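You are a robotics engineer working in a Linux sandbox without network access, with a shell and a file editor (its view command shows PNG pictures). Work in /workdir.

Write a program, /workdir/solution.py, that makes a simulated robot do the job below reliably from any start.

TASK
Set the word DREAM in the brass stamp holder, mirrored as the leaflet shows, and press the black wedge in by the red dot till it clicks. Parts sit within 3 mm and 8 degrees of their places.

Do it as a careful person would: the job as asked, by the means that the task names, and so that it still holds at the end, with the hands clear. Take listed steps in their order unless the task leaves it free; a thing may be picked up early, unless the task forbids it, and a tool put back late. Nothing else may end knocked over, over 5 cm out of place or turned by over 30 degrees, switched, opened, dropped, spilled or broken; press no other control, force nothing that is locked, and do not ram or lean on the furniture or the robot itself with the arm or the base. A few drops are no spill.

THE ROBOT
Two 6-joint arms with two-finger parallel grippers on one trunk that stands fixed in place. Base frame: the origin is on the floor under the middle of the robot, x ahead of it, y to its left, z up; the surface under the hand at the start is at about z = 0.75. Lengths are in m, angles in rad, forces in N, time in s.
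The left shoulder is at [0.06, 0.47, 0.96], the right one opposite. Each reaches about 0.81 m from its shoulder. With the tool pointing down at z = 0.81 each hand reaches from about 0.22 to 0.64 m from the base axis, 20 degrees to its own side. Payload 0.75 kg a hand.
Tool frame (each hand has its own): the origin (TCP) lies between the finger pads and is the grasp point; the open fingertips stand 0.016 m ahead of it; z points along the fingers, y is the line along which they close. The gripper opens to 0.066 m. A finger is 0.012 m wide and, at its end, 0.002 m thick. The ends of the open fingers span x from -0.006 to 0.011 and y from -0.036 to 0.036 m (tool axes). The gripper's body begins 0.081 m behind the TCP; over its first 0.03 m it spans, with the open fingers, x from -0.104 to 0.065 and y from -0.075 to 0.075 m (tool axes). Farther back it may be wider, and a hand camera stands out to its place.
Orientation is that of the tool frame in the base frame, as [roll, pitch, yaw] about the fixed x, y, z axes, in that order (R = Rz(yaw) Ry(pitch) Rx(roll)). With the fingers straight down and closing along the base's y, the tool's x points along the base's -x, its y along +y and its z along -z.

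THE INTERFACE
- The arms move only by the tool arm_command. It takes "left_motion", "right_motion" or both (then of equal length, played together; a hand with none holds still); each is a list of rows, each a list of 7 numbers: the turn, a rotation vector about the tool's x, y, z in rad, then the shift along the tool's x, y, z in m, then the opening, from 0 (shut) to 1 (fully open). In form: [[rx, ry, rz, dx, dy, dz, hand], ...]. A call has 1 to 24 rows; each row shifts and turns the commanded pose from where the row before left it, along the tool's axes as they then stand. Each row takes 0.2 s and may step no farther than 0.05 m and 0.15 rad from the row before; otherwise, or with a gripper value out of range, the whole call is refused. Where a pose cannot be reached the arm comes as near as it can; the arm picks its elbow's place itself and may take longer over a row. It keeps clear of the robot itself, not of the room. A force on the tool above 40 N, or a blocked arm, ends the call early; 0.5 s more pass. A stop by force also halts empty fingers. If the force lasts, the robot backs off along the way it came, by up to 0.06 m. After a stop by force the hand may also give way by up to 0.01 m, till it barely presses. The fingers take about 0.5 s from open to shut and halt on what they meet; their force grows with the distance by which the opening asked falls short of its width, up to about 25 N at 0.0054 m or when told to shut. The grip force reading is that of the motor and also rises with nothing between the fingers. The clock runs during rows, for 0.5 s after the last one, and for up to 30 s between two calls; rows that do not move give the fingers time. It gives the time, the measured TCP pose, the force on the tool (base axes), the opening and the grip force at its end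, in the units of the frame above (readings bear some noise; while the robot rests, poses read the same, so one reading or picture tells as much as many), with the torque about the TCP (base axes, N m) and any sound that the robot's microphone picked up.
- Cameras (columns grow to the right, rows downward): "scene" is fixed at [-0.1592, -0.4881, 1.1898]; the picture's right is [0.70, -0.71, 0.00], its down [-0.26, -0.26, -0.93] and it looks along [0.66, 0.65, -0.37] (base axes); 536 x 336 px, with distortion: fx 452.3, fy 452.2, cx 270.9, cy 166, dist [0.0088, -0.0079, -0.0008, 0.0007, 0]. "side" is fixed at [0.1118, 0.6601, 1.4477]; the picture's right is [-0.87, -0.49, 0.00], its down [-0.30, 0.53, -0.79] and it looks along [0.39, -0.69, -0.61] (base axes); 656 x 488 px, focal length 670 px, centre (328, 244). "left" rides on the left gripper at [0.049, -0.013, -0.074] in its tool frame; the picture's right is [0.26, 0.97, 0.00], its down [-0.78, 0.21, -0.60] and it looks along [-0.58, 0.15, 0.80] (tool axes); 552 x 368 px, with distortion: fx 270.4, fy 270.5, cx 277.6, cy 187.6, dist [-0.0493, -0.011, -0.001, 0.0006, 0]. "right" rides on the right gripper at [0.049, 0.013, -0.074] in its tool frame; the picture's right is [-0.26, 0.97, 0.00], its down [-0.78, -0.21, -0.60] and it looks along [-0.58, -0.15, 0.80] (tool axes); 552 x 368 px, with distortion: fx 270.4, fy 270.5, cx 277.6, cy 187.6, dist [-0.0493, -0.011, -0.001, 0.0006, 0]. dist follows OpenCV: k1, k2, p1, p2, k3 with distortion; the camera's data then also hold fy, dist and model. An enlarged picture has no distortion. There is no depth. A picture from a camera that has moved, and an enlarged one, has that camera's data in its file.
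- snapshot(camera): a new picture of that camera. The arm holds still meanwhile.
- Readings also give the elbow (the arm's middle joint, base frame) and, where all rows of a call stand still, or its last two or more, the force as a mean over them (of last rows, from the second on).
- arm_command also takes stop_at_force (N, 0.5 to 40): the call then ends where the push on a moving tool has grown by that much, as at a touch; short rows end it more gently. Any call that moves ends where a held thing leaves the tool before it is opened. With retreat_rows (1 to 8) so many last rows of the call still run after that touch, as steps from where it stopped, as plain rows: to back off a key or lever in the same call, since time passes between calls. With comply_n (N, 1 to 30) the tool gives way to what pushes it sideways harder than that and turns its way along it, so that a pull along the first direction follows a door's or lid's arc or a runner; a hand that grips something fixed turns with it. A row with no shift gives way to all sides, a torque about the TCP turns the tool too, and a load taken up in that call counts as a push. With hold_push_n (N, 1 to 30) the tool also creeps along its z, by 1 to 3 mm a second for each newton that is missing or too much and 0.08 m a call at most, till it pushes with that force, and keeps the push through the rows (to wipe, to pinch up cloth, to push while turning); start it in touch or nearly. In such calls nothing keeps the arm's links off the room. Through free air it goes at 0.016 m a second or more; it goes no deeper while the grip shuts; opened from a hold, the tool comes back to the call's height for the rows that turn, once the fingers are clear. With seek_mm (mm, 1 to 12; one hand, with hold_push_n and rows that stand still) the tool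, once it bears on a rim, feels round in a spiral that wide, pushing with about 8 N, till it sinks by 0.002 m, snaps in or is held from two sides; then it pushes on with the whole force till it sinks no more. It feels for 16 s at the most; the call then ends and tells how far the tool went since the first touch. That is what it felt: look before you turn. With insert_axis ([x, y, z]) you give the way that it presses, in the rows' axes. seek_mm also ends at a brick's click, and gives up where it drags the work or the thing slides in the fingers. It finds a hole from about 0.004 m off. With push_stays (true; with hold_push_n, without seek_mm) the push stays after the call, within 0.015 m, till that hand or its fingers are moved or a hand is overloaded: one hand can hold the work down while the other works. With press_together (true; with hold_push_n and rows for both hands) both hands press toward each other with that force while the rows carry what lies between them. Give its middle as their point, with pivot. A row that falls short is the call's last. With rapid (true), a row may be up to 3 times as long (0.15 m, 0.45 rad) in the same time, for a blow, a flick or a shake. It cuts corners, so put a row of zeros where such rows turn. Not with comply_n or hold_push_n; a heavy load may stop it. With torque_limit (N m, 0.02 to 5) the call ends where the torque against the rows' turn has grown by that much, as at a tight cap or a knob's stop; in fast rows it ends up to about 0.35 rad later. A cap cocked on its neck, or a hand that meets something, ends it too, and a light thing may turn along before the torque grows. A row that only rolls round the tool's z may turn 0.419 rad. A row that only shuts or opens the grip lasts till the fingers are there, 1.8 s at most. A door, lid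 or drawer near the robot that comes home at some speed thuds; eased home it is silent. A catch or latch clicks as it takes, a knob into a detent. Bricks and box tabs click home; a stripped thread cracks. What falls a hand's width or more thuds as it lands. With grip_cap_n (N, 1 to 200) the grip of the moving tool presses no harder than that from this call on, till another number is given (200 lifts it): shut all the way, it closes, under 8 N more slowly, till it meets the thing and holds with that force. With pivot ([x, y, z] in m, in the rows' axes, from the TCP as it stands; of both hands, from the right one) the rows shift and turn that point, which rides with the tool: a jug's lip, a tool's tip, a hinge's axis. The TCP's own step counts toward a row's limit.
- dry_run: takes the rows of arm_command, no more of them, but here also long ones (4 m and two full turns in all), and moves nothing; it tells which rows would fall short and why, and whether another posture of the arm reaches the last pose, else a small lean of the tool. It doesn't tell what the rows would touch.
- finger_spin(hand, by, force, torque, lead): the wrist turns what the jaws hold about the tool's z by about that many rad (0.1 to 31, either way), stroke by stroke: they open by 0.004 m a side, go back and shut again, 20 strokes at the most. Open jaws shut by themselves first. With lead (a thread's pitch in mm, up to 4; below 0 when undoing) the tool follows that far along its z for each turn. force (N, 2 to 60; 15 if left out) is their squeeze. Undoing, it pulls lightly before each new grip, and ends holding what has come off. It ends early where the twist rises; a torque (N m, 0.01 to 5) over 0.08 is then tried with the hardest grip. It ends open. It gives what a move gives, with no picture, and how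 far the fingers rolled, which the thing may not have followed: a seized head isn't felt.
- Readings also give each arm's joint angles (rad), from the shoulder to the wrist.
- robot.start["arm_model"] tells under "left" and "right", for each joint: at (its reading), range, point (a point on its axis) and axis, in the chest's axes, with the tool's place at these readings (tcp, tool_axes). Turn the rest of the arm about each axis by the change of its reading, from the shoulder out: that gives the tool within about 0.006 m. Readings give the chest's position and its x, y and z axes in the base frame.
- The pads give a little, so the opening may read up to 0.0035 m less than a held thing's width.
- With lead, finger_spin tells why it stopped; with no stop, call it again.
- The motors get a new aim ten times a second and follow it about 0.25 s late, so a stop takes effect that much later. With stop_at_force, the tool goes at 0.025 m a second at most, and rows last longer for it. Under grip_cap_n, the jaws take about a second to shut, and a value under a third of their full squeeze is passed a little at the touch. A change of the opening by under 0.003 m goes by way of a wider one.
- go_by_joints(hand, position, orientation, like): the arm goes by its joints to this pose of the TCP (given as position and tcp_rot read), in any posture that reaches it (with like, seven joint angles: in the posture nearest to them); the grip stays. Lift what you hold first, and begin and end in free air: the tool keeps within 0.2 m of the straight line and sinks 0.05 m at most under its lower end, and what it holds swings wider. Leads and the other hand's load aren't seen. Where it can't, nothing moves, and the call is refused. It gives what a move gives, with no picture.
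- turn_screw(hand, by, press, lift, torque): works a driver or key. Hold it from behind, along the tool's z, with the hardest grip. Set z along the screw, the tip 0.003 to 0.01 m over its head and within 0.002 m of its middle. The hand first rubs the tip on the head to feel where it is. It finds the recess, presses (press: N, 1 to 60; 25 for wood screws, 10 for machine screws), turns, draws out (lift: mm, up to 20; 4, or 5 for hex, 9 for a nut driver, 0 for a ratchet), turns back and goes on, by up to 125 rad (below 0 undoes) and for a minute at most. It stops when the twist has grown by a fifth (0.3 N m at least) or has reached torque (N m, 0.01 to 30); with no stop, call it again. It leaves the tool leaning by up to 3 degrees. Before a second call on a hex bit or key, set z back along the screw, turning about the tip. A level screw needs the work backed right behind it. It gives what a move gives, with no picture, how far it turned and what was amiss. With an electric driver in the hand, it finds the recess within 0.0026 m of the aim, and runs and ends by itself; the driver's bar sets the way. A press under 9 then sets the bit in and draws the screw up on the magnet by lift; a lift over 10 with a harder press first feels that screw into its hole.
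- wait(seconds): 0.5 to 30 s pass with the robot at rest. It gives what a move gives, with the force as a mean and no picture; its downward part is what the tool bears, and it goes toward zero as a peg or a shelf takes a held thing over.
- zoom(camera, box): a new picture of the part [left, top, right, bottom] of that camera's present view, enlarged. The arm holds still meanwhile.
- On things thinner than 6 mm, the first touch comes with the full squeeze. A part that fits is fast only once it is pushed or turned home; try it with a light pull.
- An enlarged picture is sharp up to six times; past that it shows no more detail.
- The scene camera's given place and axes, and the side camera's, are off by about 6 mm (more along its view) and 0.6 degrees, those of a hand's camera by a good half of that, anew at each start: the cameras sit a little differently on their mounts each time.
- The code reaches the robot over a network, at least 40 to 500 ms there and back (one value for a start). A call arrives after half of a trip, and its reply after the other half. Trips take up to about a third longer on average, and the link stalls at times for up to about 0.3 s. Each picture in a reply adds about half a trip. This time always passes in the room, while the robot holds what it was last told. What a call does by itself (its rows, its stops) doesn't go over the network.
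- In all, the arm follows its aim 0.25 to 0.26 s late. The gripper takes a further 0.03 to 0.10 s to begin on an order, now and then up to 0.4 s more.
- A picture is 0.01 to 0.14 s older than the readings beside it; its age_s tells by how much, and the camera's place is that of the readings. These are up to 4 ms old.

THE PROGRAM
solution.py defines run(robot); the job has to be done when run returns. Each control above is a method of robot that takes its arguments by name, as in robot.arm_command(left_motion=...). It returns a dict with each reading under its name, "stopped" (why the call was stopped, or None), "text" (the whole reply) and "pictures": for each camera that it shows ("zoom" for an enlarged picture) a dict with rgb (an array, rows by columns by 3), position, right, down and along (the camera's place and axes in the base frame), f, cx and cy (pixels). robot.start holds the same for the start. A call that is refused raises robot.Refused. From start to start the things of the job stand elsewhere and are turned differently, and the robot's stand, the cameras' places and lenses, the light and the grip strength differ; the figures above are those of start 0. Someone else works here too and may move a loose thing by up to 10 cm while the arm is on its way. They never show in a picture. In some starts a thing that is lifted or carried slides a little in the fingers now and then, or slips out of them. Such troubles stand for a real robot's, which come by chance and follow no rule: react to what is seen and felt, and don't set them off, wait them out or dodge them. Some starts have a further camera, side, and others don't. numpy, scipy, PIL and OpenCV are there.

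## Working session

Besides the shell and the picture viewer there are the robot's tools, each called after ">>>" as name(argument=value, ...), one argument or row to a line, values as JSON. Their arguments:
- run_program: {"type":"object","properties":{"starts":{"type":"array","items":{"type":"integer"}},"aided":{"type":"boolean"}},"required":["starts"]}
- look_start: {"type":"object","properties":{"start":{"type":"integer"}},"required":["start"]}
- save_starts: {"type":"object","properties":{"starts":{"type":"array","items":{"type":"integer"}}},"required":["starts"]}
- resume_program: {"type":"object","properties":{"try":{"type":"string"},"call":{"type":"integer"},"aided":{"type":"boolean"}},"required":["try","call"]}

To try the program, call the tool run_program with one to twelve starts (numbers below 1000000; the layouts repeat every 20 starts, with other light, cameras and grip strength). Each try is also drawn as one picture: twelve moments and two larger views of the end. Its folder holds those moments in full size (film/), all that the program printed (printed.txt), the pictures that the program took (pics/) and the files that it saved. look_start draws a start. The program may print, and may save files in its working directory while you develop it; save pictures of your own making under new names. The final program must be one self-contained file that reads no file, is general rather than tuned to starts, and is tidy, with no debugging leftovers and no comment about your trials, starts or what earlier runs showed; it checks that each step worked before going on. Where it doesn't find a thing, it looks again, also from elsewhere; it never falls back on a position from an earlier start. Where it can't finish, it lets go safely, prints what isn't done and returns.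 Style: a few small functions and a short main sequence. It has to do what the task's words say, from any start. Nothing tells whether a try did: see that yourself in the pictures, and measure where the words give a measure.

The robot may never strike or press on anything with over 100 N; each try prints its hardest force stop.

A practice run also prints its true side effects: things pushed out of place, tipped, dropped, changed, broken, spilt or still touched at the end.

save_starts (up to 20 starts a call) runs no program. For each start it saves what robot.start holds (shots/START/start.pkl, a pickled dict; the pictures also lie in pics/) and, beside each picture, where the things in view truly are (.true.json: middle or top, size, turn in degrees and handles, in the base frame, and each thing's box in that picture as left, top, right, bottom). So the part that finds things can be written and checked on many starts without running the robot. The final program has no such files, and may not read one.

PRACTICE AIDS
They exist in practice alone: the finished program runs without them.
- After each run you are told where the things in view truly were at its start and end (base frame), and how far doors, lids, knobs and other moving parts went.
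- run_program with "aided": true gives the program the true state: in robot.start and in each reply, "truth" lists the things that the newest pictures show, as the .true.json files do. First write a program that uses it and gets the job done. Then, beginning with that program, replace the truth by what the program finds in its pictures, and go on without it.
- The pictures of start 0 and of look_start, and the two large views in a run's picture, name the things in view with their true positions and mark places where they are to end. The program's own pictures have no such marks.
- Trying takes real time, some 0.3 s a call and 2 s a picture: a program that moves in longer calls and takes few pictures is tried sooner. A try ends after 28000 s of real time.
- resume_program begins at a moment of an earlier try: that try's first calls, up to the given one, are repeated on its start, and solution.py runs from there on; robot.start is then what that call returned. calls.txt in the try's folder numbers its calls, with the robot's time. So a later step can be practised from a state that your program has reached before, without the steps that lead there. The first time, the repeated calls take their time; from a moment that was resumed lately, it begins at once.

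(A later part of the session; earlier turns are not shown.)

```bash
cd /workdir && cat src/a_base.py src/b_vision.py src/c_arm.py
```

```text
"""Sets the word DREAM in the brass stamp holder and locks it with the wedge.

Things are found by fitting their edges in the hand cameras' pictures. The same fits tell how far
the arms truly are from their readings. Poses are 4 x 4 matrices in the base frame.
"""
from collections import namedtuple
from contextlib import suppress
from functools import cache
from itertools import product

import cv2
import numpy as np
from numpy.linalg import inv, norm
from scipy.spatial.transform import Rotation

MM, DEG = 1e-3, np.pi / 180
X, Y, Z = np.eye(3)


class Failed(Exception):
    """A step did not work."""


# ---------------------------------------------------------------- poses

def rot(vector):
    return cv2.Rodrigues(np.array(vector, float))[0]


def pose(R=np.eye(3), p=(0, 0, 0)):
    T = np.eye(4)
    T[:3, :3], T[:3, 3] = R, p
    return T


def apply(T, points):
    return points @ T[:3, :3].T + T[:3, 3]


def twist(A, B):
    """The shift and the turn, in A's axes, that take pose A to pose B."""
    D = inv(A) @ B
    return np.r_[D[:3, 3], Rotation.from_matrix(D[:3, :3]).as_rotvec()]


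def moved(T, step):
    return T @ pose(rot(step[3:]), step[:3])


def raised(T, height):
    return pose(p=height * Z) @ T


def leaning(heading, lean):
    """Fingers down, the camera's side toward the heading, the wrist leaning away from it."""
    return rot(heading * Z) @ rot(np.pi * X) @ rot(lean * Y)


# ---------------------------------------------------------------- shapes
# A shape is a set of six-sided solids, given in mm. An edge shows between solids of different
# tone and between the faces of one solid; tone 0 is black and shows only its outline.

Shape = namedtuple("Shape", "solids tones")
CUBE = np.array(list(product((-1., 1.), repeat=3)))
EDGES = np.array([(a, b) for a in range(8) for b in range(a) if a ^ b in (1, 2, 4)])
FACES = np.array([(0, 1, 3, 2), (4, 6, 7, 5), (0, 4, 5, 1), (2, 3, 7, 6), (0, 2, 6, 4), (1, 5, 7, 3)])


def taper(low, high):
    """The solid between two level rectangles, each given as (x0, x1, y0, y1, z)."""
    return MM * np.array([(r[i], r[2 + j], r[4]) for i, j, r in product((0, 1), (0, 1), (low, high))])


def box(x, y, z0, z1, at=(0, 0), yaw=0):
    solid = taper(*[(-x / 2, x / 2, -y / 2, y / 2, z) for z in (z0, z1)])
    return solid @ rot(yaw * Z).T + MM * np.r_[at, 0]


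def planes(solids):
    """The outward normals of the solids' faces and their distances from the origin."""
    corners = solids[:, FACES]
    middles = corners.mean(2)
    normals = np.cross(corners[:, :, 2] - corners[:, :, 0], corners[:, :, 3] - corners[:, :, 1])
    normals *= np.sign(np.sum(normals * (middles - solids.mean(1)[:, None]), -1))[..., None]
    normals /= norm(normals, axis=-1, keepdims=True)
    return normals, np.sum(normals * middles, -1)


def clearance(these, those):
    """The distance from these solids to each of those, or somewhat less."""
    def apart(a, b):
        normals, distances = planes(a)
        heights = (normals @ b.reshape(-1, 3).T).reshape(len(a), 6, len(b), 8)
        return (heights.min(3) - distances[..., None]).max(1)
    return np.maximum(apart(these, those), apart(those, these).T).min(0)


def block_shape(*strokes):
    solids = [box(15.4, 19.3, -14.6, 12.5), box(15, 19, 12.5, 14), box(10, .2, 5.5, 6.7, (0, -9.9))]
    for line in map(np.array, strokes):
        for a, b in zip(line, line[1:]):
            solids.append(box(norm(b - a), 1.8, 14, 14.6, (a + b) / 2, np.arctan2(*(b - a)[::-1])))
    return Shape(np.array(solids), np.r_[1, 2, 3, np.zeros(len(solids) - 3)])


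def holder_shape():
    """The origin is the middle of the rim; the red dot is at -x. Wooden stops stand around it."""
    solids = [box(111.3, 38.1, -24, -12)]
    for side in (-1, 1):
        solids += [box(111.3, 8.2, -12, 0, (0, side * 14.95)), box(7.7, 21.7, -12, 0, (side * 51.8, 0)),
                   box(80, 10, -24, -18.2, (0, side * 25)), box(10, 23.8, -24, -18.2, (side * 61.6, 0))]
    return Shape(np.array(solids), np.arange(1., 10))


def finger_shape(gap, cuts=(-70, -34, 16)):
    """Both fingers in the tool frame, for a gap in m, in slices between the cuts."""
    g = gap / MM / 2
    sections = np.array([(-34, 24, g + 6, g + 27, -70), (-18.5, 18, g + 4.3, g + 22, -34), (-2.5, 7.5, g, g + 1.6, 16)])
    sections = np.transpose([np.interp(cuts, sections[:, 4], column) for column in sections.T])
    finger = np.array([taper(low, high) for low, high in zip(sections, sections[1:])])
    return Shape(np.concatenate([finger, finger * (1, -1, 1)]), np.zeros(2 * len(finger)))


@cache
def hand_solids(gap):
    return np.concatenate([finger_shape(gap, (-70, -52, -34, -20, -8, 2, 10, 16)).solids, GRIPPER_BODY])


STEM = [(4.8, 6.5), (4.8, -6.5)]
SHAPES = {
    "D": block_shape(STEM + [(-2.2, -6.5), (-4.2, -3.4), (-4.9, 0), (-4.2, 3.4), (-2.2, 6.5), (4.8, 6.5)]),
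    "R": block_shape(STEM, [(4.8, 6.5), (-1.4, 6.5), (-3.5, 4.7), (-4.2, 3.1), (-3.5, 1.5), (-1.4, -.2), (4.8, -.2)],
                     [(.3, -.2), (-4.7, -6.6)]),
    "E": block_shape([(-4.5, 6.5)] + STEM + [(-4.5, -6.5)], [(4.8, 0), (-2.5, 0)]),
    "A": block_shape([(-4.8, -6.5), (0, 6.5), (4.8, -6.5)], [(-3.2, -2.2), (3.2, -2.2)]),
    "M": block_shape([(-4.8, -6.5), (-4.8, 6.6), (0, -1.7), (4.8, 6.6), (4.8, -6.5)]),
    "P": block_shape(STEM, [(4.8, 6.5), (-2, 6.5), (-4.1, 4.7), (-4.8, 2.8), (-4.1, .9), (-2, -1), (4.8, -1)]),
    "F": block_shape([(-4.5, 6.5)] + STEM, [(4.8, .3), (-2.5, .3)]),
    "K": block_shape(STEM, [(4.8, -.9), (-4.4, 6.6)], [(1.1, 2), (-4.8, -6.5)]),
    "wedge": Shape(np.array([box(11, 28, .3, 12.8), taper((-5.5, 5.5, -14, 14, 12.8), (-4.85, 4.85, -13.35, 13.35, 13.5)),
                             box(10.7, 20, -6.6, .3), taper((-4.4, 4.4, -9.9, 9.9, -13.5), (-5.35, 5.35, -10, 10, -6.6))]),
                   np.ones(4)),
    "holder": holder_shape(),
}
PARTS = [name for name in SHAPES if name != "holder"]
SIZES = {name: MM * np.array((11, 28, 27) if name == "wedge" else (16, 20, 30)) for name in PARTS}
PLAIN_BLOCK = Shape(np.array([box(15.4, 19.3, -14.3, 14.3)]), np.ones(1))
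PLAIN_WEDGE = Shape(np.array([box(10.8, 27.7, .3, 13.4), *SHAPES["wedge"].solids[2:]]), np.ones(3))

# Plain solids that stand for things when it comes to bumping into them or hiding others.
OUTLINES = {name: SHAPES[name].solids[:2] for name in PARTS}
OUTLINES["wedge"] = np.array([box(11, 28, .3, 13.5), box(10.7, 20, -13.5, .3)])
OUTLINES["holder"] = np.array([box(112, 39, -24, 0), box(134, 60, -24, -18)])
OUTLINES["leaflet"] = np.array([taper((-210, 210, -96, 96, 0), (-210, 210, 41, 47, 265))])
ROBOT_STAND = taper((-300, 185, -900, 900, 700), (-300, 185, -900, 900, 835))
GRIPPER_BODY = np.array([box(70, 150, -111, -81), box(90, 90, -230, -111),
                         taper((25, 66, -26, 26, -95), (38, 59, -26, 26, -64)),
                         taper((-125, -30, -30, 30, -150), (-104, -30, -30, 30, -91))])

# The leaflet's steps: each part and the place of its middle along the holder.
STEPS = {"D": 38.4 * MM, "R": 22 * MM, "E": 5.6 * MM, "A": -10.8 * MM, "M": -27.2 * MM, "wedge": -41.2 * MM}
TABLE, BOARD, RIM = .75, .758, .782
RED_DOT = -51.8 * MM * X
SLOT_DEPTH = 12 * MM


# ---------------------------------------------------------------- edge fitting

class View:
    """An enlarged picture, which has no distortion, and the pose of its camera."""

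    def __init__(self, picture, T):
        self.T, self.f = T, picture["f"]
        self.centre = np.array([picture["cx"], picture["cy"]]) - .5
        self.rgb = picture["rgb"]
        self.image = cv2.GaussianBlur(self.rgb.astype(np.float32), (0, 0), .8)
        self.edge_maps = None

    def pixels(self, points):
        local = apply(inv(self.T), points)
        return self.f * local[..., :2] / np.maximum(local[..., 2:], 1e-3) + self.centre

    def rays(self, uv):
        return np.concatenate([(uv - self.centre) / self.f, np.ones_like(uv[..., :1])], -1) @ self.T[:3, :3].T

    def inside(self, uv, margin=3):
        return ((uv > margin) & (uv < np.array(self.rgb.shape[1::-1]) - 1 - margin)).all(-1)

    def covered(self, solids):
        """Which pixels show one of the solids or lie close to one."""
        mask = np.zeros(self.rgb.shape[:2], np.uint8)
        for solid in solids:
            cv2.fillConvexPoly(mask, cv2.convexHull(self.pixels(solid).clip(-9999, 9999).astype(np.int32)), 1)
        return cv2.dilate(mask, None, iterations=6) > 0

    def colours(self, uv):
        uv = uv.astype(np.float32)
        return cv2.remap(self.image, uv[..., 0], uv[..., 1], cv2.INTER_LINEAR, borderMode=cv2.BORDER_REPLICATE)

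    def normals(self, points, directions):
        uv = self.pixels(points)
        along = self.pixels(points + 1e-4 * directions) - uv
        return uv, along[:, ::-1] * (-1, 1) / norm(along, axis=1)[:, None]


def cast(view, uv, solids):
    """For each pixel the depth, the solid (-1 for none) and the face that it shows."""
    normals, distances = planes(solids)
    slope = normals @ view.rays(uv).T
    depth = (distances - normals @ view.T[:3, 3])[..., None] / np.where(slope == 0, 1e-30, slope)
    entry = np.where(slope < 0, depth, -np.inf)
    near, far = entry.max(1), np.where(slope >= 0, depth, np.inf).min(1)
    near = np.where((0 < near) & (near < far), near, np.inf)
    first, each = near.argmin(0), np.arange(len(uv))
    return near[first, each], np.where(near[first, each] < np.inf, first, -1), entry[first, :, each].argmax(1)


def visible_edges(view, shape, T, hiders, spacing):
    """Points on the edges in sight, their directions, and the side on which each is black (or 0)."""
    ends = apply(T, shape.solids)[:, EDGES].reshape(-1, 2, 3)
    counts = np.minimum(norm(np.diff(view.pixels(ends), axis=1)[:, 0], axis=1) // spacing, 60).astype(int)
    start, end = np.repeat(ends, counts, 0).transpose(1, 0, 2)
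    directions = (end - start) / norm(end - start, axis=1)[:, None]
    points = start + (end - start) * np.concatenate([np.arange(1, n + 1) / (n + 1) for n in counts])[:, None]
    uv, across = view.normals(points, directions)
    solids = np.concatenate([apply(T, shape.solids), np.reshape(hiders, (-1, 8, 3))])
    tones = np.r_[shape.tones, np.full(len(solids) - len(shape.tones) + 1, np.nan)]
    unhidden = cast(view, uv, solids)[0] > (points - view.T[:3, 3]) @ view.T[:3, 2] - .3 * MM
    (_, a, face_a), (_, b, face_b) = (cast(view, uv + side * across, solids) for side in (-.7, .7))
    shows = (tones[a] != tones[b]) | ((face_a != face_b) & (tones[a] > 0))
    black = np.where(tones[a] == 0, 1, np.where(tones[b] == 0, -1, 0))
    keep = unhidden & shows & view.inside(uv)
    return points[keep], directions[keep], black[keep]


def edge_maps(view):
    """Edge strength at half size for 16 directions: of edges that get brighter that way, and of any."""
    if view.edge_maps is None:
        root = cv2.GaussianBlur(np.sqrt(cv2.pyrDown(view.image) + 10), (0, 0), .5)
        gx, gy = cv2.Sobel(root, -1, 1, 0) / 8, cv2.Sobel(root, -1, 0, 1) / 8
        maps = []
        for angle in np.arange(16) * np.pi / 8:
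            c, s = float(np.cos(angle)), float(np.sin(angle))
            across, along = c * gx + s * gy, c * gy - s * gx
            power = np.maximum((across ** 2 - along ** 2).sum(-1), 0)
            maps.append(power / (power + .15) * (across.sum(-1) >= 0))
        maps += [maps[k] + maps[(k + 8) % 16] for k in range(16)]
        view.edge_maps = np.array([cv2.GaussianBlur(m, (0, 0), 1) for m in maps])
    return view.edge_maps


def slide(view, shape, T, hiders, reach):
    """Shifts the pose across the picture, by up to reach, to where it lies on most edges."""
    points, directions, black = visible_edges(view, shape, T, hiders, 5)
    uv, across = view.normals(points, directions)
    bins = np.round(np.arctan2(across[:, 1], across[:, 0]) * 8 / np.pi).astype(int)
    bins = (bins + 8 * (black < 0)) % 16 + 16 * (black == 0)
    pixel = 2 * (T[:3, 3] - view.T[:3, 3]) @ view.T[:3, 2] / view.f
    r = int(reach / pixel) + 1
    maps = np.pad(edge_maps(view), ((0, 0), (r, r), (r, r)))
    shifts = np.linspace(-1, 1, 2 * r + 1, dtype=np.float32) ** 2
    score = -.04 * len(uv) * (shifts + shifts[:, None])
    for (x, y), k in zip(np.round(uv / 2).astype(int), bins):
        score += maps[k, y:y + 2 * r + 1, x:x + 2 * r + 1]
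    y, x = np.unravel_index(score.argmax(), score.shape)
    return score.max() - .2 * len(uv), pose(p=view.T[:3, :3] @ (x - r, y - r, 0) * pixel) @ T


def edge_peaks(view, uv, across, black, radius):
    """The five strongest edges within radius across each point: their offsets and weights."""
    offsets = np.arange(-radius - 1, radius + 1.1, .5)
    line = uv[:, None] + offsets[:, None] * across[:, None]
    profile = sum(view.colours(line + k * across[:, None, ::-1] * (1, -1)) for k in (-1.5, 0, 1.5)) / 3
    step = (profile[:, 4:] - profile[:, :-4]) / np.sqrt(profile[:, 2:-2].mean(-1, keepdims=True) + 10)
    strength = np.where(black[:, None] * step.sum(-1) < 0, 0, norm(step, axis=-1))
    a, b, c = strength[:, :-2], strength[:, 1:-1], strength[:, 2:]
    height = np.where((b >= a) & (b > c), b, 0)
    place = offsets[3:-3] + .25 * np.clip((a - c) / np.minimum(a - 2 * b + c, -1e-6), -1, 1)
    best = np.argsort(-height, 1)[:, :5]
    height = np.take_along_axis(height, best, 1)
    weight = height ** 2 / (height ** 2 + 1.5) * np.sqrt(height / (height[:, :1] + 1e-9))
    return np.take_along_axis(place, best, 1), weight


class Fit(namedtuple("Fit", "T count quality")):
    """A pose, the number of edge points in sight, and how well they lie on edges, from 0 to 1."""

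    def score(self, par=.35):
        return self.count * (self.quality - par)


def refine(view, shape, T, hiders, spread):
    """Pulls the pose onto the picture's edges, from many nearby starts at first.

    spread tells, as a twist, how far off the given pose is thought to be.
    """
    expected, stiffness, random = T, 1 / np.square(spread), np.random.default_rng(0)
    for radius, starts in (14, 80), (7, 20), (4, 1), (3, 1):
        points, directions, black = visible_edges(view, shape, T, hiders, 4 if starts == 1 else 7)
        if len(points) < 20:
            return Fit(T, np.inf, 0)
        uv, across = view.normals(points, directions)
        places, weights = edge_peaks(view, uv, across, black, radius)
        nudged = [apply(moved(T, 1e-6 * unit) @ inv(T), points) for unit in np.eye(6)]
        J = np.sum((view.pixels(np.array(nudged)) - uv) * across, -1).T / 1e-6
        scatter = inv(J.T @ J / len(J) / (radius / 6) ** 2 + np.diag(stiffness))
        steps, off = random.multivariate_normal(np.zeros(6), scatter, starts), twist(expected, T)
        steps[0] = 0
        for width in np.geomspace(max(radius / 6, 1.2), 1, 8):
            miss = places - (steps @ J.T)[..., None]
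            near = weights * np.exp(-.5 * (miss / width) ** 2)
            gain = .2 / width ** 2 / (near.sum(-1) + .3)
            H = (J.T * (gain * near.sum(-1))[:, None]) @ J + np.diag(stiffness)
            pull = (gain * (near * miss).sum(-1)) @ J - stiffness * (steps + off)
            steps = steps + 1.3 * np.linalg.solve(H, pull[..., None])[..., 0]
        best = np.argmax(near.max(-1).sum(1) - (steps + off) ** 2 @ stiffness)
        T, matched = moved(T, steps[best]), near[best].max(-1)
    return Fit(T, len(matched), matched.mean())


def fit_shape(view, shape, guesses, hiders, reach, spread):
    """The best fit that starts from one of the guessed poses."""
    slid = sorted((slide(view, shape, T, hiders, reach) for T in guesses), key=lambda s: -s[0])
    return max((refine(view, shape, T, hiders, spread) for _, T in slid[:max(6, len(slid) // 8)]), key=Fit.score)


# ---------------------------------------------------------------- arms

UPPER_ARM, FOREARM, HAND = .30594, .3, .19974
ELBOW_KINK = np.arctan(.2)
WRIST_REACH = .598
TOOL_AXES = np.array([[0, 0, 1.], [0, 1, 0], [-1, 0, 0]])
FRICTION = np.array([5, 16, 5, 2.5, 3, 3.5]) * 1e-3    # how far each joint trails its aim, in rad
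STIFFNESS = np.array([43, 265, 227, 10.4, 37, 10.4])    # of each joint, in N m per rad
FULL_GAP = .066
TIP = MM * np.array([2.5, 0, 16])


class Arm:
    """One arm. Poses are true ones: its joints stand off their readings by self.offsets."""

    def __init__(self, robot, side):
        self.robot, self.side = robot, side
        self.shoulder = np.array([.06, .47 if side == "left" else -.47, .96])
        self.parking = pose(leaning(np.pi, 0), (.3, .85 * self.shoulder[1], 1))
        self.offsets, self.sag, self.way = np.zeros(6), np.array([0, -.024, -.014, 0, -.002, 0]), np.zeros(6)
        self.gap, self.clicked, self.load = FULL_GAP, False, None    # load: a part's name and its pose in the hand
        self.take_readings(robot.start)
        self.aim = self.q
        self.lens = picture = robot.start["pictures"][side]
        axes = Rotation.from_matrix(np.c_[picture["right"], picture["down"], picture["along"]]).as_matrix()
        self.mount = inv(self.tool()) @ pose(axes, picture["position"])

    def forward(self, q):
        R = rot(q[0] * Z) @ rot((q[1] + ELBOW_KINK - np.pi / 2) * Y)
        elbow = self.shoulder + UPPER_ARM * R[:, 0]
        R = R @ rot((q[2] - ELBOW_KINK) * Y)
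        wrist = elbow + FOREARM * R[:, 0]
        R = R @ rot(q[3] * X) @ rot(q[4] * Y) @ rot(q[5] * X)
        return pose(R @ TOOL_AXES, wrist + HAND * R[:, 0])

    def wrist(self, T):
        return T[:3, 3] - HAND * T[:3, 2] - self.shoulder

    def inverse(self, T):
        """The joint angles for a pose; out of reach, those of the stretched arm."""
        w = self.wrist(T)
        heading = np.arctan2(w[1], w[0])
        bend = np.arccos(np.clip((w @ w - UPPER_ARM ** 2 - FOREARM ** 2) / (2 * UPPER_ARM * FOREARM), -1, .998))
        rise = np.arctan2(w[2], norm(w[:2])) + np.arctan2(FOREARM * np.sin(bend), UPPER_ARM + FOREARM * np.cos(bend))
        M = (rot(heading * Z) @ rot((bend - rise) * Y)).T @ T[:3, :3] @ TOOL_AXES.T
        return np.array([heading, np.pi / 2 - ELBOW_KINK - rise, bend + ELBOW_KINK, np.arctan2(M[1, 0], -M[2, 0]),
                         np.arccos(np.clip(M[0, 0], -1, 1)), np.arctan2(M[0, 1], M[0, 2])])

    def strain(self, T):
        """How near a pose is to the arm's limits: 0 if well within them, infinite if beyond."""
        reach = norm(self.wrist(T))
        if not .25 < reach < WRIST_REACH:
            return np.inf
        _, _, _, roll, pitch, spin = abs(self.inverse(T))
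        near = np.array([(reach - .565) / .035, (roll - 1.5) / .5, (.6 - pitch) / .35, (pitch - 1.75) / .3, (spin - 2.5) / .35])
        return near.clip(0) ** 2 @ (5, 1, 1, 1, 1) if near.max() < 1 else np.inf

    def tool(self):
        return self.forward(self.q + self.offsets)

    def camera(self):
        return self.tool() @ self.mount

    def take_readings(self, reply):
        R = Rotation.from_euler("xyz", reply[self.side + "_tcp_rot"]).as_matrix()
        self.q = self.inverse(pose(R, reply[self.side + "_position"]))
        self.width = reply[self.side + "_finger_gap"]
        heard = str(reply.get("heard"))
        self.clicked = (self.clicked or "snap" in heard or "click" in heard) and "pop" not in heard

    def call(self, control, **arguments):
        try:
            reply = getattr(self.robot, control)(**arguments)
        except self.robot.Refused as reason:
            raise Failed(f"{control} was refused: {reason}") from None
        if control != "zoom":
            self.take_readings(reply)
        if reply["stopped"]:
            self.aim = self.q
            raise Failed(reply["stopped"])
        return reply

    def jump(self, T):
        """Goes to a pose in free air by the robot's own path, after which its aim is known."""
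        aim = self.inverse(T) - self.offsets + self.sag
        T, signs = self.forward(aim), (-1, 1, 1, -1, 1, -1) if self.side == "left" else 1
        self.call("go_by_joints", hand=self.side, position=T[:3, 3].tolist(), like=np.insert(aim * signs, 2, 0).tolist(),
                  orientation=Rotation.from_matrix(T[:3, :3]).as_euler("xyz").tolist())
        self.aim = aim

    def play(self, aims):
        """Sends the motors through these aims, in rows of lawful length, and lets them settle."""
        rows = []
        for aim in aims:
            for count in range(1, 99):
                poses = [self.forward(q) for q in np.linspace(self.aim, aim, count + 1)]
                steps = np.array([twist(a, b) for a, b in zip(poses, poses[1:])])
                if norm(steps[:, :3], axis=1).max() < .04 and norm(steps[:, 3:], axis=1).max() < .14:
                    break
            rows += [[*step[3:], *step[:3], self.gap / FULL_GAP] for step in steps.tolist()]
            self.aim = aim
        rows.append([0.] * 6 + [self.gap / FULL_GAP])
        for first in range(0, len(rows), 24):
            self.call("arm_command", **{self.side + "_motion": rows[first:first + 24]})

    def follow(self, path):
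        """Follows true joint angles, aiming ahead of sag and friction."""
        aims, last = [], self.q
        for q in np.array(path) - self.offsets:
            self.way = np.where(abs(q - last) > 1e-3, np.sign(q - last), self.way)
            aims.append(q + self.sag + FRICTION * self.way)
            last = q
        self.play(aims)
        self.sag += .5 * (q - self.q)

    def move(self, *poses):
        """Moves in straight lines through the poses, to within a few mm."""
        path, start = [], self.tool()
        for T in poses:
            whole = twist(start, T)
            count = int(max(norm(whole[:3]) / .012, norm(whole[3:]) / .1)) + 1
            path += [self.inverse(moved(start, whole * (k + 1) / count)) for k in range(count)]
            start = T
        self.follow(path)

    def jacobian(self, point):
        """How a point of the tool shifts and the tool turns, in the tool's axes, with each joint."""
        q = self.q + self.offsets
        at = lambda q: self.forward(q) @ pose(p=point)
        return np.array([twist(at(q), at(q + 1e-5 * unit)) for unit in np.eye(6)]).T / 1e-5

    def nudge(self, T, point=TIP):
        """A small move that brings a point of the tool to where pose T has it, sparing the big joints."""
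        weights = np.r_[1, 1, 1, .04, .04, .04]
        J = self.jacobian(point) * weights[:, None]
        miss = twist(self.tool() @ pose(p=point), T @ pose(p=point)) * weights
        step = np.linalg.solve(J.T @ J + np.diag(np.r_[.1, .04, .08, .004, .004, .004] ** 2), J.T @ miss)
        way = np.where(abs(step) > .15 * FRICTION, np.sign(step), self.way)
        start, self.way = self.aim + FRICTION * (way - self.way), way
        self.play(np.linspace(start, start + step, int(norm(miss) / (3 * MM)) + 2)[1:])

    def settle(self, T, within, slack, point=TIP):
        """Corrects until a point of the tool is where pose T has it, or within slack above or below."""
        for _ in range(5):
            miss = apply(self.tool(), point) - apply(T, point)
            if norm(miss[:2]) < within and abs(miss[2]) < slack:
                return
            self.nudge(raised(T, miss[2]) if abs(miss[2]) < slack else T, point)

    def push(self, force, point, start):
        """Aims so far beyond an earlier aim that a point of the tool pushes with this force."""
        torques = self.jacobian(point)[:3].T @ (force @ self.tool()[:3, :3])
        self.play([start + torques / STIFFNESS] * 2)

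    def relax(self):
        self.way = np.zeros(6)
        self.play([self.q + self.sag])

    def grip(self, gap):
        self.gap = gap
        self.play([self.aim] * 3)

    def fingers(self):
        return apply(self.tool(), finger_shape(self.width).solids)

    def load_solids(self):
        return apply(self.load[1], OUTLINES[self.load[0]]) if self.load else np.empty((0, 8, 3))

    def zoom(self, point, half):
        """A picture that shows about half a height above and below a point, and more to its sides."""
        lens, local = self.lens, apply(inv(self.camera()), point)
        size = np.array(lens["rgb"].shape[1::-1])
        middle = lens["f"] * local[:2] / local[2] + (lens["cx"], lens["cy"])
        reach = size / 2 * np.clip(2 * lens["f"] * half / local[2] / size[1], 1 / 6, 1)
        middle = np.clip(middle, reach, size - reach)
        reply = self.call("zoom", camera=self.side, box=np.r_[middle - reach, middle + reach].tolist())
        return View(reply["pictures"]["zoom"], self.camera())

    def wide_view(self):
        return self.zoom(apply(self.camera(), Z), 1)

    def find_fingers(self):
        """Corrects the camera's place on the hand by where it sees the open fingertips, if it does."""
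        tool, tips = self.tool(), finger_shape(FULL_GAP)
        view = self.zoom(apply(tool, TIP), 36 * MM)
        guesses = [pose(p=depth * MM * view.T[:3, 2]) @ tool for depth in (-9, -3, 3, 9)]
        fit = fit_shape(view, tips, guesses, [], 12 * MM, np.r_[[4 * MM] * 3, [.3 * DEG] * 3])
        if fit.quality > .4:
            self.mount = inv(fit.T) @ view.T
        return fit.quality > .4
```

```bash
cd /workdir && cat src/d_scene.py src/e_survey.py; cat dev/main_drop.py dev/main.py dev/hooks.py dev/sum.sh
```

```text
# ---------------------------------------------------------------- what is where

LOOSE, TIGHT = np.repeat([6 * MM, 2.5 * DEG], 3), np.repeat([3 * MM, 1 * DEG], 3)
FAIR_FIT = .45


def stance(T):
    """The axis of a thing, as (index, sign), that points most nearly up."""
    axis = np.argmax(abs(T[2, :3]))
    return axis, np.sign(T[2, axis])


def in_plane(T, normal):
    """The spread of the pose of a thing that is free to slide and turn in a plane."""
    across = np.arange(3) == np.argmax(abs(normal @ T[:3, :3]))
    return np.r_[np.where(across, .7, 3) * MM, np.where(across, 3, .6) * DEG]


class Bench:
    """The arms, the poses of the things, and a Kalman filter for the arms' offsets and the holder."""

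    def __init__(self, robot):
        self.arms = self.right, self.left = Arm(robot, "right"), Arm(robot, "left")
        self.poses, self.done, self.leaflet_score = {}, [], 0
        self.lost = None    # a part that was not found lying flat
        self.tried = []    # the tool poses of grips that have led nowhere since the last finished move
        self.state = np.zeros(15)    # offsets of the right and the left arm; the holder's x, y and yaw
        self.doubt = np.diag(np.r_[np.tile([1, 1.5, 2, 3, 3, 3], 2) * DEG, .1, .1, .3] ** 2)

    def floor(self, name, T):
        """The height of what is under a part: the table, the board, the holder's rim or the slot's bottom."""
        local = inv(self.poses["holder"]) @ T
        x, y = abs(local[:2, 3])
        slim = local[2, 2] > .9 or SIZES[name] @ abs(local[1, :3]) < .025
        if x < .056 and y < .019:
            return RIM - SLOT_DEPTH * (slim and x < .048 and y < .011)
        return BOARD if x < .23 and y < .1 else TABLE

    def resting(self, name, T):
        """The nearest pose in which a part rests flat. A part that leans on something is left as it is."""
        axis, sign = stance(T)
        if abs(T[2, axis]) < np.cos(12 * DEG):
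            return T
        level = rot(np.cross(sign * T[:3, axis], Z)) @ T[:3, :3]
        return pose(level, (*T[:2, 3], self.floor(name, T) + SIZES[name][axis] / 2))

    def solids(self, *but):
        things = [apply(T, OUTLINES[name]) for name, T in self.poses.items() if name not in but]
        return np.concatenate([[ROBOT_STAND], *things])

    def obstacles(self, *but):
        """All that a hand can bump into. The board and the table may be nearly touched."""
        floors = [box(4000, 4000, 0, TABLE / MM - 3)]
        if "holder" in self.poses:
            floors.append(apply(self.poses["holder"], box(460, 200, -50, -27)))
        return np.concatenate([floors, self.solids(*but)])

    def hiders(self, arm, name, point):
        """The fingers, what they hold, and the other things that stand near a point."""
        near = [solid for solid in self.solids(name) if norm(solid.mean(0) - point) < .09]
        return [*arm.fingers(), *apply(arm.tool(), arm.load_solids()), *near]

    def look(self, arm, name, reach, spread, *guesses):
        """Fits a thing in a new picture of the place where it is thought to be."""
        guesses = guesses or [self.poses[name]]
        middle = guesses[0][:3, 3]
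        view = arm.zoom(middle, reach + (.05 if name == "holder" else .025))
        return fit_shape(view, SHAPES[name], guesses, self.hiders(arm, name, middle), reach, spread)

    def learn(self, arm, name, T):
        """Corrects the arm's offsets by how far a thing seen at T is from resting flat, and notes its pose."""
        seen, own = inv(arm.tool()) @ T, slice(0, 6) if arm is self.right else slice(6, 12)
        holder = lambda x: pose(rot(x[14] * Z), (x[12], x[13], RIM))

        def miss(x):
            T = arm.forward(arm.q + x[own]) @ seen
            return twist(holder(x) if name == "holder" else self.resting(name, T), T)

        far = norm(seen[:3, 3])
        noise = np.diag(np.repeat([1.5 * MM + .012 * far, .7 * DEG + (name != "holder") * 6 * DEG * far], 3) ** 2)
        self.doubt[own, own] += np.eye(6) * (.1 * DEG) ** 2
        x = self.state
        for _ in range(3):
            J = np.array([miss(x + 1e-5 * unit) - miss(x) for unit in np.eye(15)]).T / 1e-5
            surprise, weight = miss(x) + J @ (self.state - x), inv(J @ self.doubt @ J.T + noise)
            gain = self.doubt @ J.T @ weight
            x = self.state - gain @ surprise
        if surprise @ weight @ surprise < 25:
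            shift = holder(x) @ inv(holder(self.state))
            self.poses = {**{thing: shift @ T for thing, T in self.poses.items()}, "holder": holder(x)}
            self.state, self.doubt = x, self.doubt - gain @ J @ self.doubt
            self.right.offsets, self.left.offsets = x[:6], x[6:12]
        if name != "holder":
            self.poses[name] = self.resting(name, arm.tool() @ seen)
        return arm.tool() @ seen

    def travel(self, arm, goal):
        """Takes the hand to these joint angles, arching over whatever is in the way."""
        start, obstacles = arm.q + arm.offsets, self.obstacles()
        body = np.concatenate([hand_solids(arm.width if arm.load else arm.gap), arm.load_solids()])
        room = lambda q: clearance(apply(arm.forward(q), body), obstacles).min()
        along = np.linspace(0, 1, int(np.max(abs(goal - start) * (30, 30, 20, 8, 8, 7.5))) + 4)[1:, None]
        needed = np.minimum(30 * MM, np.minimum(room(start) + .1 * along, room(goal) + .1 * (1 - along)) - 3 * MM)
        for arch in 0, .06, .12, .2, .3, .45, .6:
            path = start + along * (goal - start) + np.sin(np.pi * along) ** .5 * (0, -arch, arch / 2, 0, 0, 0)
            if all(room(q) > least for q, least in zip(path, needed)):
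                return arm.follow(path)
        raise Failed(f"no free way for the {arm.side} arm")

    def park(self, *arms):
        for arm in arms:
            if norm(arm.tool()[:3, 3] - arm.parking[:3, 3]) > .06:
                self.travel(arm, arm.inverse(arm.parking))

    def take_turn(self, arm):
        self.park(self.left if arm is self.right else self.right)


# ---------------------------------------------------------------- finding things

HALF_TURNS = [pose(rot(np.pi * axis)) for axis in (0 * X, Z, X, Y)]
ANY_TURNS = Rotation.random(500, np.random.default_rng(0)).as_matrix()
STANCES = [rot(np.pi / 2 * axis) for axis in (0 * X, X, Y, -X, -Y, 2 * X)]
TABLE_GRID = np.stack(np.meshgrid(np.arange(.19, .8, .0015), np.arange(-.5, .48, .0015), TABLE + .018), -1)[:, :, 0]
LOOKOUT_SPINS = 0, -.9, .9, -1.9, 1.9
LOOKOUT_HEIGHTS = 1.05, .98, 1.1

# Colours in the light and in the shade, as the logarithms of red and of blue over green.
PAINTS = {"D": [(.4, .14), (.48, -.15)], "R": [(.1, -.6), (.22, -1)], "E": [(-.42, -.35), (-.08, -.47)],
          "A": [(-.35, .29), (-.07, .01)], "M": [(.14, .36), (.29, .05)], "P": [(.38, -.36), (.45, -.52)],
          "F": [(-.7, -.03), (-.5, -.07)], "K": [(.68, -.04), (.84, -.06)], "wedge": [(-.03, .02), (.17, -.2)],
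          "face": [(0, -.04), (.15, -.2)]}


def tints(colours):
    return np.log((colours[..., ::2] + 8) / (colours[..., 1:2] + 8))


def find_border(arm, view, pairs, xs, ys, yaws):
    """The pose on the table at which the first point of each pair looks bluest beside the second."""
    blueness = np.where(view.covered(arm.fingers()), np.float32("nan"), np.diff(tints(view.image))[..., 0])
    places, found = np.array(list(product(xs, ys, [TABLE]))), []
    for yaw in yaws:
        uv = view.pixels(MM * np.reshape(pairs, (-1, 3)) @ rot(yaw * Z).T + places[:, None]).astype(np.float32)
        seen = cv2.remap(blueness, uv[..., 0], uv[..., 1], cv2.INTER_NEAREST, borderValue=np.nan)
        scores = np.nansum(np.clip(seen[:, ::2] - seen[:, 1::2], -.3, .3), 1)
        found.append((scores.max(), pose(rot(yaw * Z), places[scores.argmax()])))
    return max(found, key=lambda f: f[0])


def find_holder(bench, arm, view):
    """Finds the grey board, then the holder at its middle, then, unless parts hide it, its red dot."""
    pairs = [[(x, s * 80, 8), (x, s * 120, 0)] for x in range(-200, 201, 40) for s in (-1, 1)]
    pairs += [[(s * 210, y, 8), (s * 250, y, 0)] for y in range(-75, 76, 30) for s in (-1, 1)]
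    pairs += [[(1.7 * x, s * 55, 8), (x, s * 10, 25)] for x in range(-48, 49, 12) for s in (-1, 1)]
    yaws = np.arange(-180, 0, 5) * DEG
    _, T = find_border(arm, view, pairs, np.arange(.3, .75, .01), np.arange(-.35, .35, .01), yaws)
    T = raised(T, RIM - TABLE)
    guesses = [moved(T, np.r_[0, 0, dz, 0, 0, turn * DEG]) for dz in (-.02, 0, .02) for turn in (-7, 0, 7)]
    view = arm.zoom(T[:3, 3], .08)
    fit = fit_shape(view, SHAPES["holder"], guesses, arm.fingers(), .03, 2 * LOOSE)
    for T in fit.T @ np.array(HALF_TURNS[:2]):
        red = tints(view.colours(view.pixels(apply(T, RED_DOT))[None, None]))[0, 0, 0] > .55
        if fit.quality > FAIR_FIT and (T[:3, 0] @ bench.poses["holder"][:3, 0] > .9 if bench.done else red):
            if "holder" not in bench.poses:
                bench.state[12:] = *T[:2, 3], np.arctan2(T[1, 0], T[0, 0])
            bench.learn(arm, "holder", T)
            return "holder" in bench.poses
    return False


def find_leaflet(bench, arm, view):
    """Finds the leaflet by its lower border, and keeps the pose from the clearest view."""
    pairs = [[(x, -92, 7), (x, -104, 0)] for x in range(-200, 201, 20)]
    pairs += [[(s * 203, -96 + .53 * z, z), (s * 218, -96 + .53 * z, z)] for z in range(10, 90, 10) for s in (-1, 1)]
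    yaws = np.arange(-114, -65, 2) * DEG
    score, T = find_border(arm, view, pairs, np.arange(.62, .95, .005), np.arange(-.35, .35, .008), yaws)
    if score > bench.leaflet_score:
        bench.leaflet_score, bench.poses["leaflet"] = score, T


def grounded(bench, view, name, T):
    """Slides a part along the line of sight to where it rests."""
    sight = T[:3, 3] - view.T[:3, 3]
    return bench.resting(name, pose(p=sight * (bench.resting(name, T)[2, 3] - T[2, 3]) / sight[2]) @ T)


def paint_error(view, name, T, hiders):
    """How far the colours of a part's body and face are from the right ones. Slivers count less."""
    across = np.linspace(-.024, .024, 56) * view.f / norm(T[:3, 3] - view.T[:3, 3])
    uv = view.pixels(T[:3, 3]) + np.array(list(product(across, across)))
    solids = apply(T, OUTLINES[name] if name == "wedge" else SHAPES[name].solids)
    solid = np.where(view.inside(uv), cast(view, uv, np.array([*solids, *hiders]))[1], -1)
    colours, own = view.colours(uv[None])[0], np.isin(solid, (0, 1))
    patches = zip((name, "wedge" if name == "wedge" else "face"), (colours[solid == 0], colours[solid == 1]))
    if name == "wedge" and colours[own].sum() > .75 * np.percentile(colours.sum(1), 80) * own.sum():
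        return 1
    return sum(norm(np.linspace(*PAINTS[paint], 9) - np.median(tints(patch), 0), axis=1).min() ** 2
               * min(len(patch) / 80, 1) for paint, patch in patches if len(patch))


def identify(bench, arm, point, *hints):
    """The name and the fit of the part near a point, told by its edges, letter and colour, or None.

    Hints are pairs of a name and a pose that are worth a try as well.
    """
    view, hiders = arm.zoom(point, .04), np.array(bench.hiders(arm, None, point))
    beside = clearance(box(1, 1, -30, 0)[None] + point, hiders) > 0
    edge_maps(view)[:, view.covered(hiders[beside])[::2, ::2]] = 0

    def rough_fit(name, turns, spread=LOOSE):
        guesses = [grounded(bench, view, name, pose(R, point)) for R in turns]
        fit = fit_shape(view, PLAIN_WEDGE if name == "wedge" else PLAIN_BLOCK, guesses, hiders, .02, spread)
        return fit._replace(T=grounded(bench, view, name, fit.T))

    flat = lambda *stances: [rot(yaw * Z) @ STANCES[k] for yaw in np.arange(12) * np.pi / 12 for k in stances]
    refined = lambda name, T: refine(view, SHAPES[name], T, hiders, LOOSE)
    wedges = [refined("wedge", rough_fit("wedge", turns).T) for turns in (flat(0), flat(2, 4), flat(5))]
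    block = rough_fit("D", flat(0, 1, 2)).T
    fits = [(name, refined(name, block @ turn)) for name, turn in product(PARTS[:-1], HALF_TURNS)]
    fits.append(("wedge", max(wedges, key=lambda fit: fit.score(.58))))
    fits += [(name, fit_shape(view, SHAPES[name], [T], hiders, .015, LOOSE)) for name, T in hints]
    seats = [seat("wedge", bench.poses["holder"], along * MM) for along in (0, -5, 5)]
    if norm(seats[0][:3, 3] - point) < .02:
        fits += [("wedge", fit_shape(view, SHAPES["wedge"], [T], hiders, .004, TIGHT)) for T in seats]
    if bench.lost and (leaner := rough_fit(bench.lost, ANY_TURNS, LOOSE * (1, 1, 1, 4, 4, 4))).quality > .64:
        fits += [(bench.lost, refined(bench.lost, leaner.T @ turn)) for turn in HALF_TURNS]
    scores = [fit.score() - 400 * paint_error(view, name, fit.T, hiders) for name, fit in fits]
    name, fit = fits[np.argmax(scores)]
    whole = view.inside(view.pixels(apply(fit.T, OUTLINES[name]))).all()
    note("identify", name, max(scores), "q%.2f" % fit.quality, whole, fit.T[:3, 3] / MM)
    return (name, fit) if whole and max(scores) > 45 and fit.quality > .55 else (None, None)


def notice(bench, arm, point):
    """Notes the part near a point. What is upside down or was seen elsewhere has to fit well."""
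    name, fit = identify(bench, arm, point)
    if name and name not in bench.done:
        likely = name not in bench.poses and fit.T[2, 2] > -.5
        room = clearance(apply(fit.T, OUTLINES[name]), bench.solids(name, "holder")).min()
        if room > -4 * MM and (likely or fit.quality > .7):
            bench.learn(arm, name, fit.T)


def notice_parts(bench, arm, view):
    """Looks closer wherever the picture shows something small that is none of the known things."""
    above = np.log(view.colours(view.pixels(TABLE_GRID)) + 10)
    strength = cv2.blur(sum(cv2.cornerMinEigenVal(channel, 11) for channel in cv2.split(above)), (9, 9))
    peaks = (strength == cv2.dilate(strength, np.ones((15, 15)))) & (strength > .01)
    ring = np.array([rot(k * np.pi / 4 * Z) @ X for k in range(8)])
    for point in TABLE_GRID[peaks][np.argsort(-strength[peaks])]:
        wide, close = view.pixels(point + .016 * ring), view.pixels(point + .007 * ring)
        covered = (cast(view, wide, arm.fingers())[1] >= 0).any() or (cast(view, close, bench.solids())[1] >= 0).any()
        if view.inside(wide).all() and not covered:
            notice(bench, arm, point)


def look_out(bench, arm, spin, height):
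    """A wide view of the table from above, with the camera turned round the hand."""
    bench.take_turn(arm)
    arm.gap, q = FULL_GAP, arm.inverse(pose(leaning(0, 0), (.39, np.sign(arm.shoulder[1]) * .15, height)))
    bench.travel(arm, np.r_[q[:5], spin])
    return arm.wide_view()


def views_of_holder(bench, arm):
    """Looks at the holder from three sides to learn the arm's offsets, and yields at each."""
    for turn, lean in (180, -25), (40, 35), (-40, 35):
        middle = bench.poses["holder"][:3, 3]
        R = leaning(np.arctan2(*(middle - arm.shoulder)[1::-1]) + turn * DEG, lean * DEG)
        views = [pose(R, middle - R @ (-.08 * far, 0, far)) for far in (.13, .17, .21, .25)]
        for T in [T for T in views if arm.strain(T) < np.inf][:1]:
            bench.travel(arm, arm.inverse(T))
            fit = bench.look(arm, "holder", .025, 1.5 * LOOSE)
            if fit.quality > FAIR_FIT:
                bench.learn(arm, "holder", fit.T)
            yield


def calibrate(bench, arm):
    """Finds the holder and the leaflet, and learns the arm's offsets from several views of the holder."""
    for height, spin in product(LOOKOUT_HEIGHTS, LOOKOUT_SPINS):
        view = look_out(bench, arm, spin, height)
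        if arm.find_fingers():
            view.T = arm.camera()
            if find_holder(bench, arm, view):
                break
    else:
        raise Failed("the holder is not in sight")
    view.T, bench.leaflet_score = arm.camera(), 0
    find_leaflet(bench, arm, view)
    list(views_of_holder(bench, arm))
    bench.leaflet_score = 0


def survey(bench, wanted, height=LOOKOUT_HEIGHTS[0]):
    """Looks over the table with one arm after the other, until the wanted parts are known."""
    for arm, spin in product(bench.arms, LOOKOUT_SPINS):
        if not bench.poses.keys() >= set(wanted):
            view = look_out(bench, arm, spin, height)
            if abs(spin) < 1:
                find_leaflet(bench, arm, view)
            notice_parts(bench, arm, view)


def search_holder(bench, arm, name):
    for _ in views_of_holder(bench, arm):
        points = apply(bench.poses["holder"], np.linspace((-.04, 0, .005), (.04, 0, .005), 5))
        fits = [fit for found, fit in (identify(bench, arm, point) for point in points) if found == name]
        if fits:
            bench.learn(arm, name, max(fits, key=Fit.score).T)
            return


def search(bench, name):
    """Looks for a missing part: over the table, on the holder, and at everything anew from elsewhere."""
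    survey(bench, [name])
    if name not in bench.poses:
        bench.lost = name
        search_holder(bench, bench.left, name)
    for height in LOOKOUT_HEIGHTS[1:]:
        if name not in bench.poses:
            earlier = {other: bench.poses.pop(other) for other in PARTS if other in bench.poses.keys() - bench.done}
            survey(bench, PARTS, height)
            bench.poses = earlier | bench.poses
    bench.lost = None
    if name not in bench.poses:
        raise Failed(f"{name} is nowhere in sight")

_insert=insert; DROPPED=set()
def insert(bench,arm):
    name=arm.load[0]
    if name not in DROPPED:
        DROPPED.add(name); holder=bench.poses['holder']
        rng=np.random.default_rng([int(abs(holder[0,3])*1e7),len(DROPPED)])
        mode=rng.choice(['slot','slot','slot','lie','rim'])
        if mode=='slot': T=seat(name,holder,rng.uniform(-12,-6)*MM*(name!='wedge'),rng.uniform(20,45)*MM)@pose(rot(rng.uniform(-20,20)*DEG*Y),(0,rng.uniform(-2,2)*MM,0))
        elif mode=='lie' and name in 'DRE': T=holder@pose(rot(np.sign(arm.load[1][0,2]*0+(seat(name,holder)@inv(arm.load[1]))[:3,2]@holder[:3,0])*-45*DEG*Y),(STEPS[name]-.028,0,.012))
        elif mode in('rim','lie'): T=seat(name,holder,rng.uniform(-20,5)*MM,rng.uniform(30,45)*MM)@pose(rot(rng.uniform(-20,20)*DEG*Y),(0,rng.uniform(-25,25)*MM,0))
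        else:
            T=max((seat(name,holder,rng.uniform(-80,80)*MM,10*MM)@pose(rot(rng.uniform(-20,20)*DEG*Y),(0,-rng.uniform(92,108)*MM,0)) for _ in range(4)),key=lambda T:clearance(apply(T,OUTLINES[name]),bench.solids('holder')).min())
        tool=T@inv(arm.load[1])
        if arm.strain(tool)<np.inf and tool[2,2]<-.55:
            bench.travel(arm,arm.inverse(raised(tool,.03))); arm.move(tool); arm.grip(min(arm.width+.02,FULL_GAP))
            arm.load=None
            arm.move(raised(arm.tool(),.04))
            t=[t for c in (arm.side,'scene') for t in LOG.snapshot(camera=c).get('truth',[]) if t['name'].startswith(COL[name])]
            raise Failed(f'DROP {name} {mode} '+(str([(apply(inv(holder),np.array(t[0]['centre']))/MM).round(),t[0].get('tilt')]) if t else '?'))
    return _insert(bench,arm)
def persist(step, bench, name):
    for failures in range(6):
        try:
            if failures: recover(bench)
            return step(bench, name)
        except Failed as trouble:
            print("Trying again:", trouble)
    raise Failed(f"too many tries with {name}")
run=wrap(run)
run=wrap(run)

# ======== practice hooks
import pickle, os, time, traceback
np.set_printoptions(suppress=True, linewidth=200)
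class Log:
    def __init__(s, robot):
        s.r = robot; s.start = robot.start; s.log = []; s.n = 0; s.truth = {}; s.note(robot.start)
    def note(s, r):
        for t in r.get('truth') or []: s.truth[t['name'].split()[0]] = t
    def __getattr__(s, n):
        if n == 'Refused': return s.r.Refused
        def f(**k):
            r = getattr(s.r, n)(**k); s.n += 1; s.note(r)
            s.log.append((n, k, {a: b for a, b in r.items() if a not in ('pictures', 'text', 'truth')}))
            extra = [l for l in r['text'].split('\n') if 'sound' in l or 'click' in l or 'heard' in l or 'thud' in l]
            if extra: print('SOUND', extra)
            return r
        return f
COL = dict(D='pink', R='yellow', E='green', A='blue', M='purple', P='orange', F='teal', K='red', wedge='locking', holder='brass')
def true_pose(R, name):
    t = R.truth[COL[name]]; c = np.array(t['centre']) + (.012 * Z if name == 'holder' else 0)
    return pose(rot(t['yaw'] * DEG * Z), c)
def fmt(x): return ' '.join('%5.1f' % v for v in np.r_[x[:3] / MM, x[3:] / DEG])
def overlay(view, shape, T, hiders, im=None):
    im = view.rgb.copy() if im is None else im
    P, D, b = visible_edges(view, shape, T, hiders, 5)
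    for p, s in zip(view.pixels(P), b): cv2.circle(im, tuple(np.round(p * 16).astype(int)), 11, (0, 255, 0) if s else (0, 120, 255), -1, cv2.LINE_AA, 4)
    return im
FITS = []; LOG = None
_fit_shape = fit_shape
def fit_shape(view, shape, guesses, hiders, reach, spread):
    t = time.process_time(); fit = _fit_shape(view, shape, guesses, hiders, reach, spread)
    name = next((n for n, s in SHAPES.items() if s is shape), 'other')
    if not hasattr(view, 'n'): view.n = LOG.n; view.im = view.rgb.copy(); view.k = 0; view.png = cv2.imencode('.png', view.rgb)[1]
    overlay(view, shape, fit.T, hiders, view.im); view.k += 1
    cv2.putText(view.im, f'{view.n} {name} q{fit.quality:.2f} s{fit.score():.0f}', (3, 15 * view.k), 0, .5, (255, 255, 0))
    os.makedirs('dbg', exist_ok=True); cv2.imwrite(f'dbg/{view.n:03d}.jpg', view.im[..., ::-1])
    note('fit',name,'q%.2f s%.0f'%(fit.quality,fit.score())) if name!='other' and len(guesses)<40 else 0
    FITS.append(dict(n=view.n, name=name, pic=dict(png=view.png, f=view.f, cx=view.centre[0] + .5, cy=view.centre[1] + .5), cam=view.T, guesses=guesses, hiders=hiders, reach=reach, spread=spread, fit=(fit.score(),fit.quality,fit.T), t=time.process_time() - t))
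    return fit
MOVES = []
_follow = Arm.follow
def follow(s, path):
    q0, sag = s.q, s.sag; _follow(s, path)
    MOVES.append(dict(n=LOG.n, side=s.side, q0=q0, want=np.array(path[-1]) - s.offsets, aim=s.aim, q=s.q, way=s.way, sag=sag, free=1))
Arm.follow = follow
_print=print; TRACE=[]
def note(*a):
    def f(x):
        if isinstance(x,Move):
            t=x.start@x.grip; return f'{x.arm.side} c{x.cost:.1f} at {x.start[:2,3].round(3)} h{np.arctan2(t[1,0],t[0,0])/DEG:.0f} l{np.arcsin(t[2,0])/DEG:.0f} -> '+('seat' if x.goal is None else str(x.goal[:2,3].round(2)))
        return str(np.round(x,1)) if isinstance(x,(np.ndarray,float)) else str(x)
    TRACE.append(f'{LOG.n} '+' '.join(map(f,a)))
def print(*a): note('PRINT',*a); _print(LOG.n,*a)
_learn=Bench.learn
def learn(s,arm,name,T):
    r=_learn(s,arm,name,T); note('learn',arm.side[0],name,r[:3,3]/MM,'%d%+d'%stance(r),round(np.arctan2(r[1,0],r[0,0])/DEG)); return r
Bench.learn=learn
def wrap(main):
    def run(robot):
        global LOG
        LOG = Log(robot)
        try: main(LOG)
        except Exception: traceback.print_exc(limit=-4)
        finally:
            open('trace.txt','w').write('\n'.join(TRACE)+'\n'); pickle.dump(dict(log=LOG.log, fits=FITS, moves=MOVES, states=STATES), open('log.pkl', 'wb')); print('calls', LOG.n, 'cpu %.0f' % time.process_time())
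    return run
_fl=find_leaflet
def find_leaflet(bench,arm,view):
    _fl(bench,arm,view); T=bench.poses.get('leaflet')
    if T is not None: note('learn leaflet',T[:2,3]/MM,round(np.arctan2(T[1,0],T[0,0])/DEG),float(bench.leaflet_score))
STATES=[]
_identify=identify
def identify(bench,arm,point,*a):
    st=dict(kind='id',poses=dict(bench.poses),done=list(bench.done),lost=bench.lost,point=point,args=a,side=arm.side,q=arm.q,offsets=arm.offsets,width=arm.width,mount=arm.mount)
    r=_identify(bench,arm,point,*a); STATES.append(dict(st,n=LOG.n,result=(r[0],r[1] and r[1].T),truth=dict(LOG.truth))); return r
_plan=plan
def plan(bench,name,*a):
    STATES.append(dict(kind='plan',n=LOG.n,name=name,poses=dict(bench.poses),done=list(bench.done),tried=list(bench.tried))); return _plan(bench,name,*a)
#!/bin/sh
# one line per run: moves, entries, sits
for r in /workdir/runs/$1*; do echo "== $(basename $r)"; python3 - $r <<'P'
import sys,re
o=[]
for l in open(sys.argv[1]+'/trace.txt'):
    w=l.replace('[','').replace(']','').split()
    if w[1]=='move': o.append(f"|{w[0]} {w[2][0]}{w[3][0]}{w[9][1:]}"+('' if w[11]=='seat' else '>'))
    elif w[1]=='above': o.append('^')
    elif w[1]=='down': o.append(f'({float(w[3]):.0f},{float(w[5]):.0f})')
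    elif w[1]=='sits': o.append(f's{w[3]}')
    elif w[1]=='push': o.append('p'+w[2])
    elif w[1]=='PRINT' and w[2]=='Trying': o.append('!')
    elif w[1]=='PRINT' and w[2]=='SOUND': o.append(w[-1].strip("'"))
print(' '.join(o))
P
done
```

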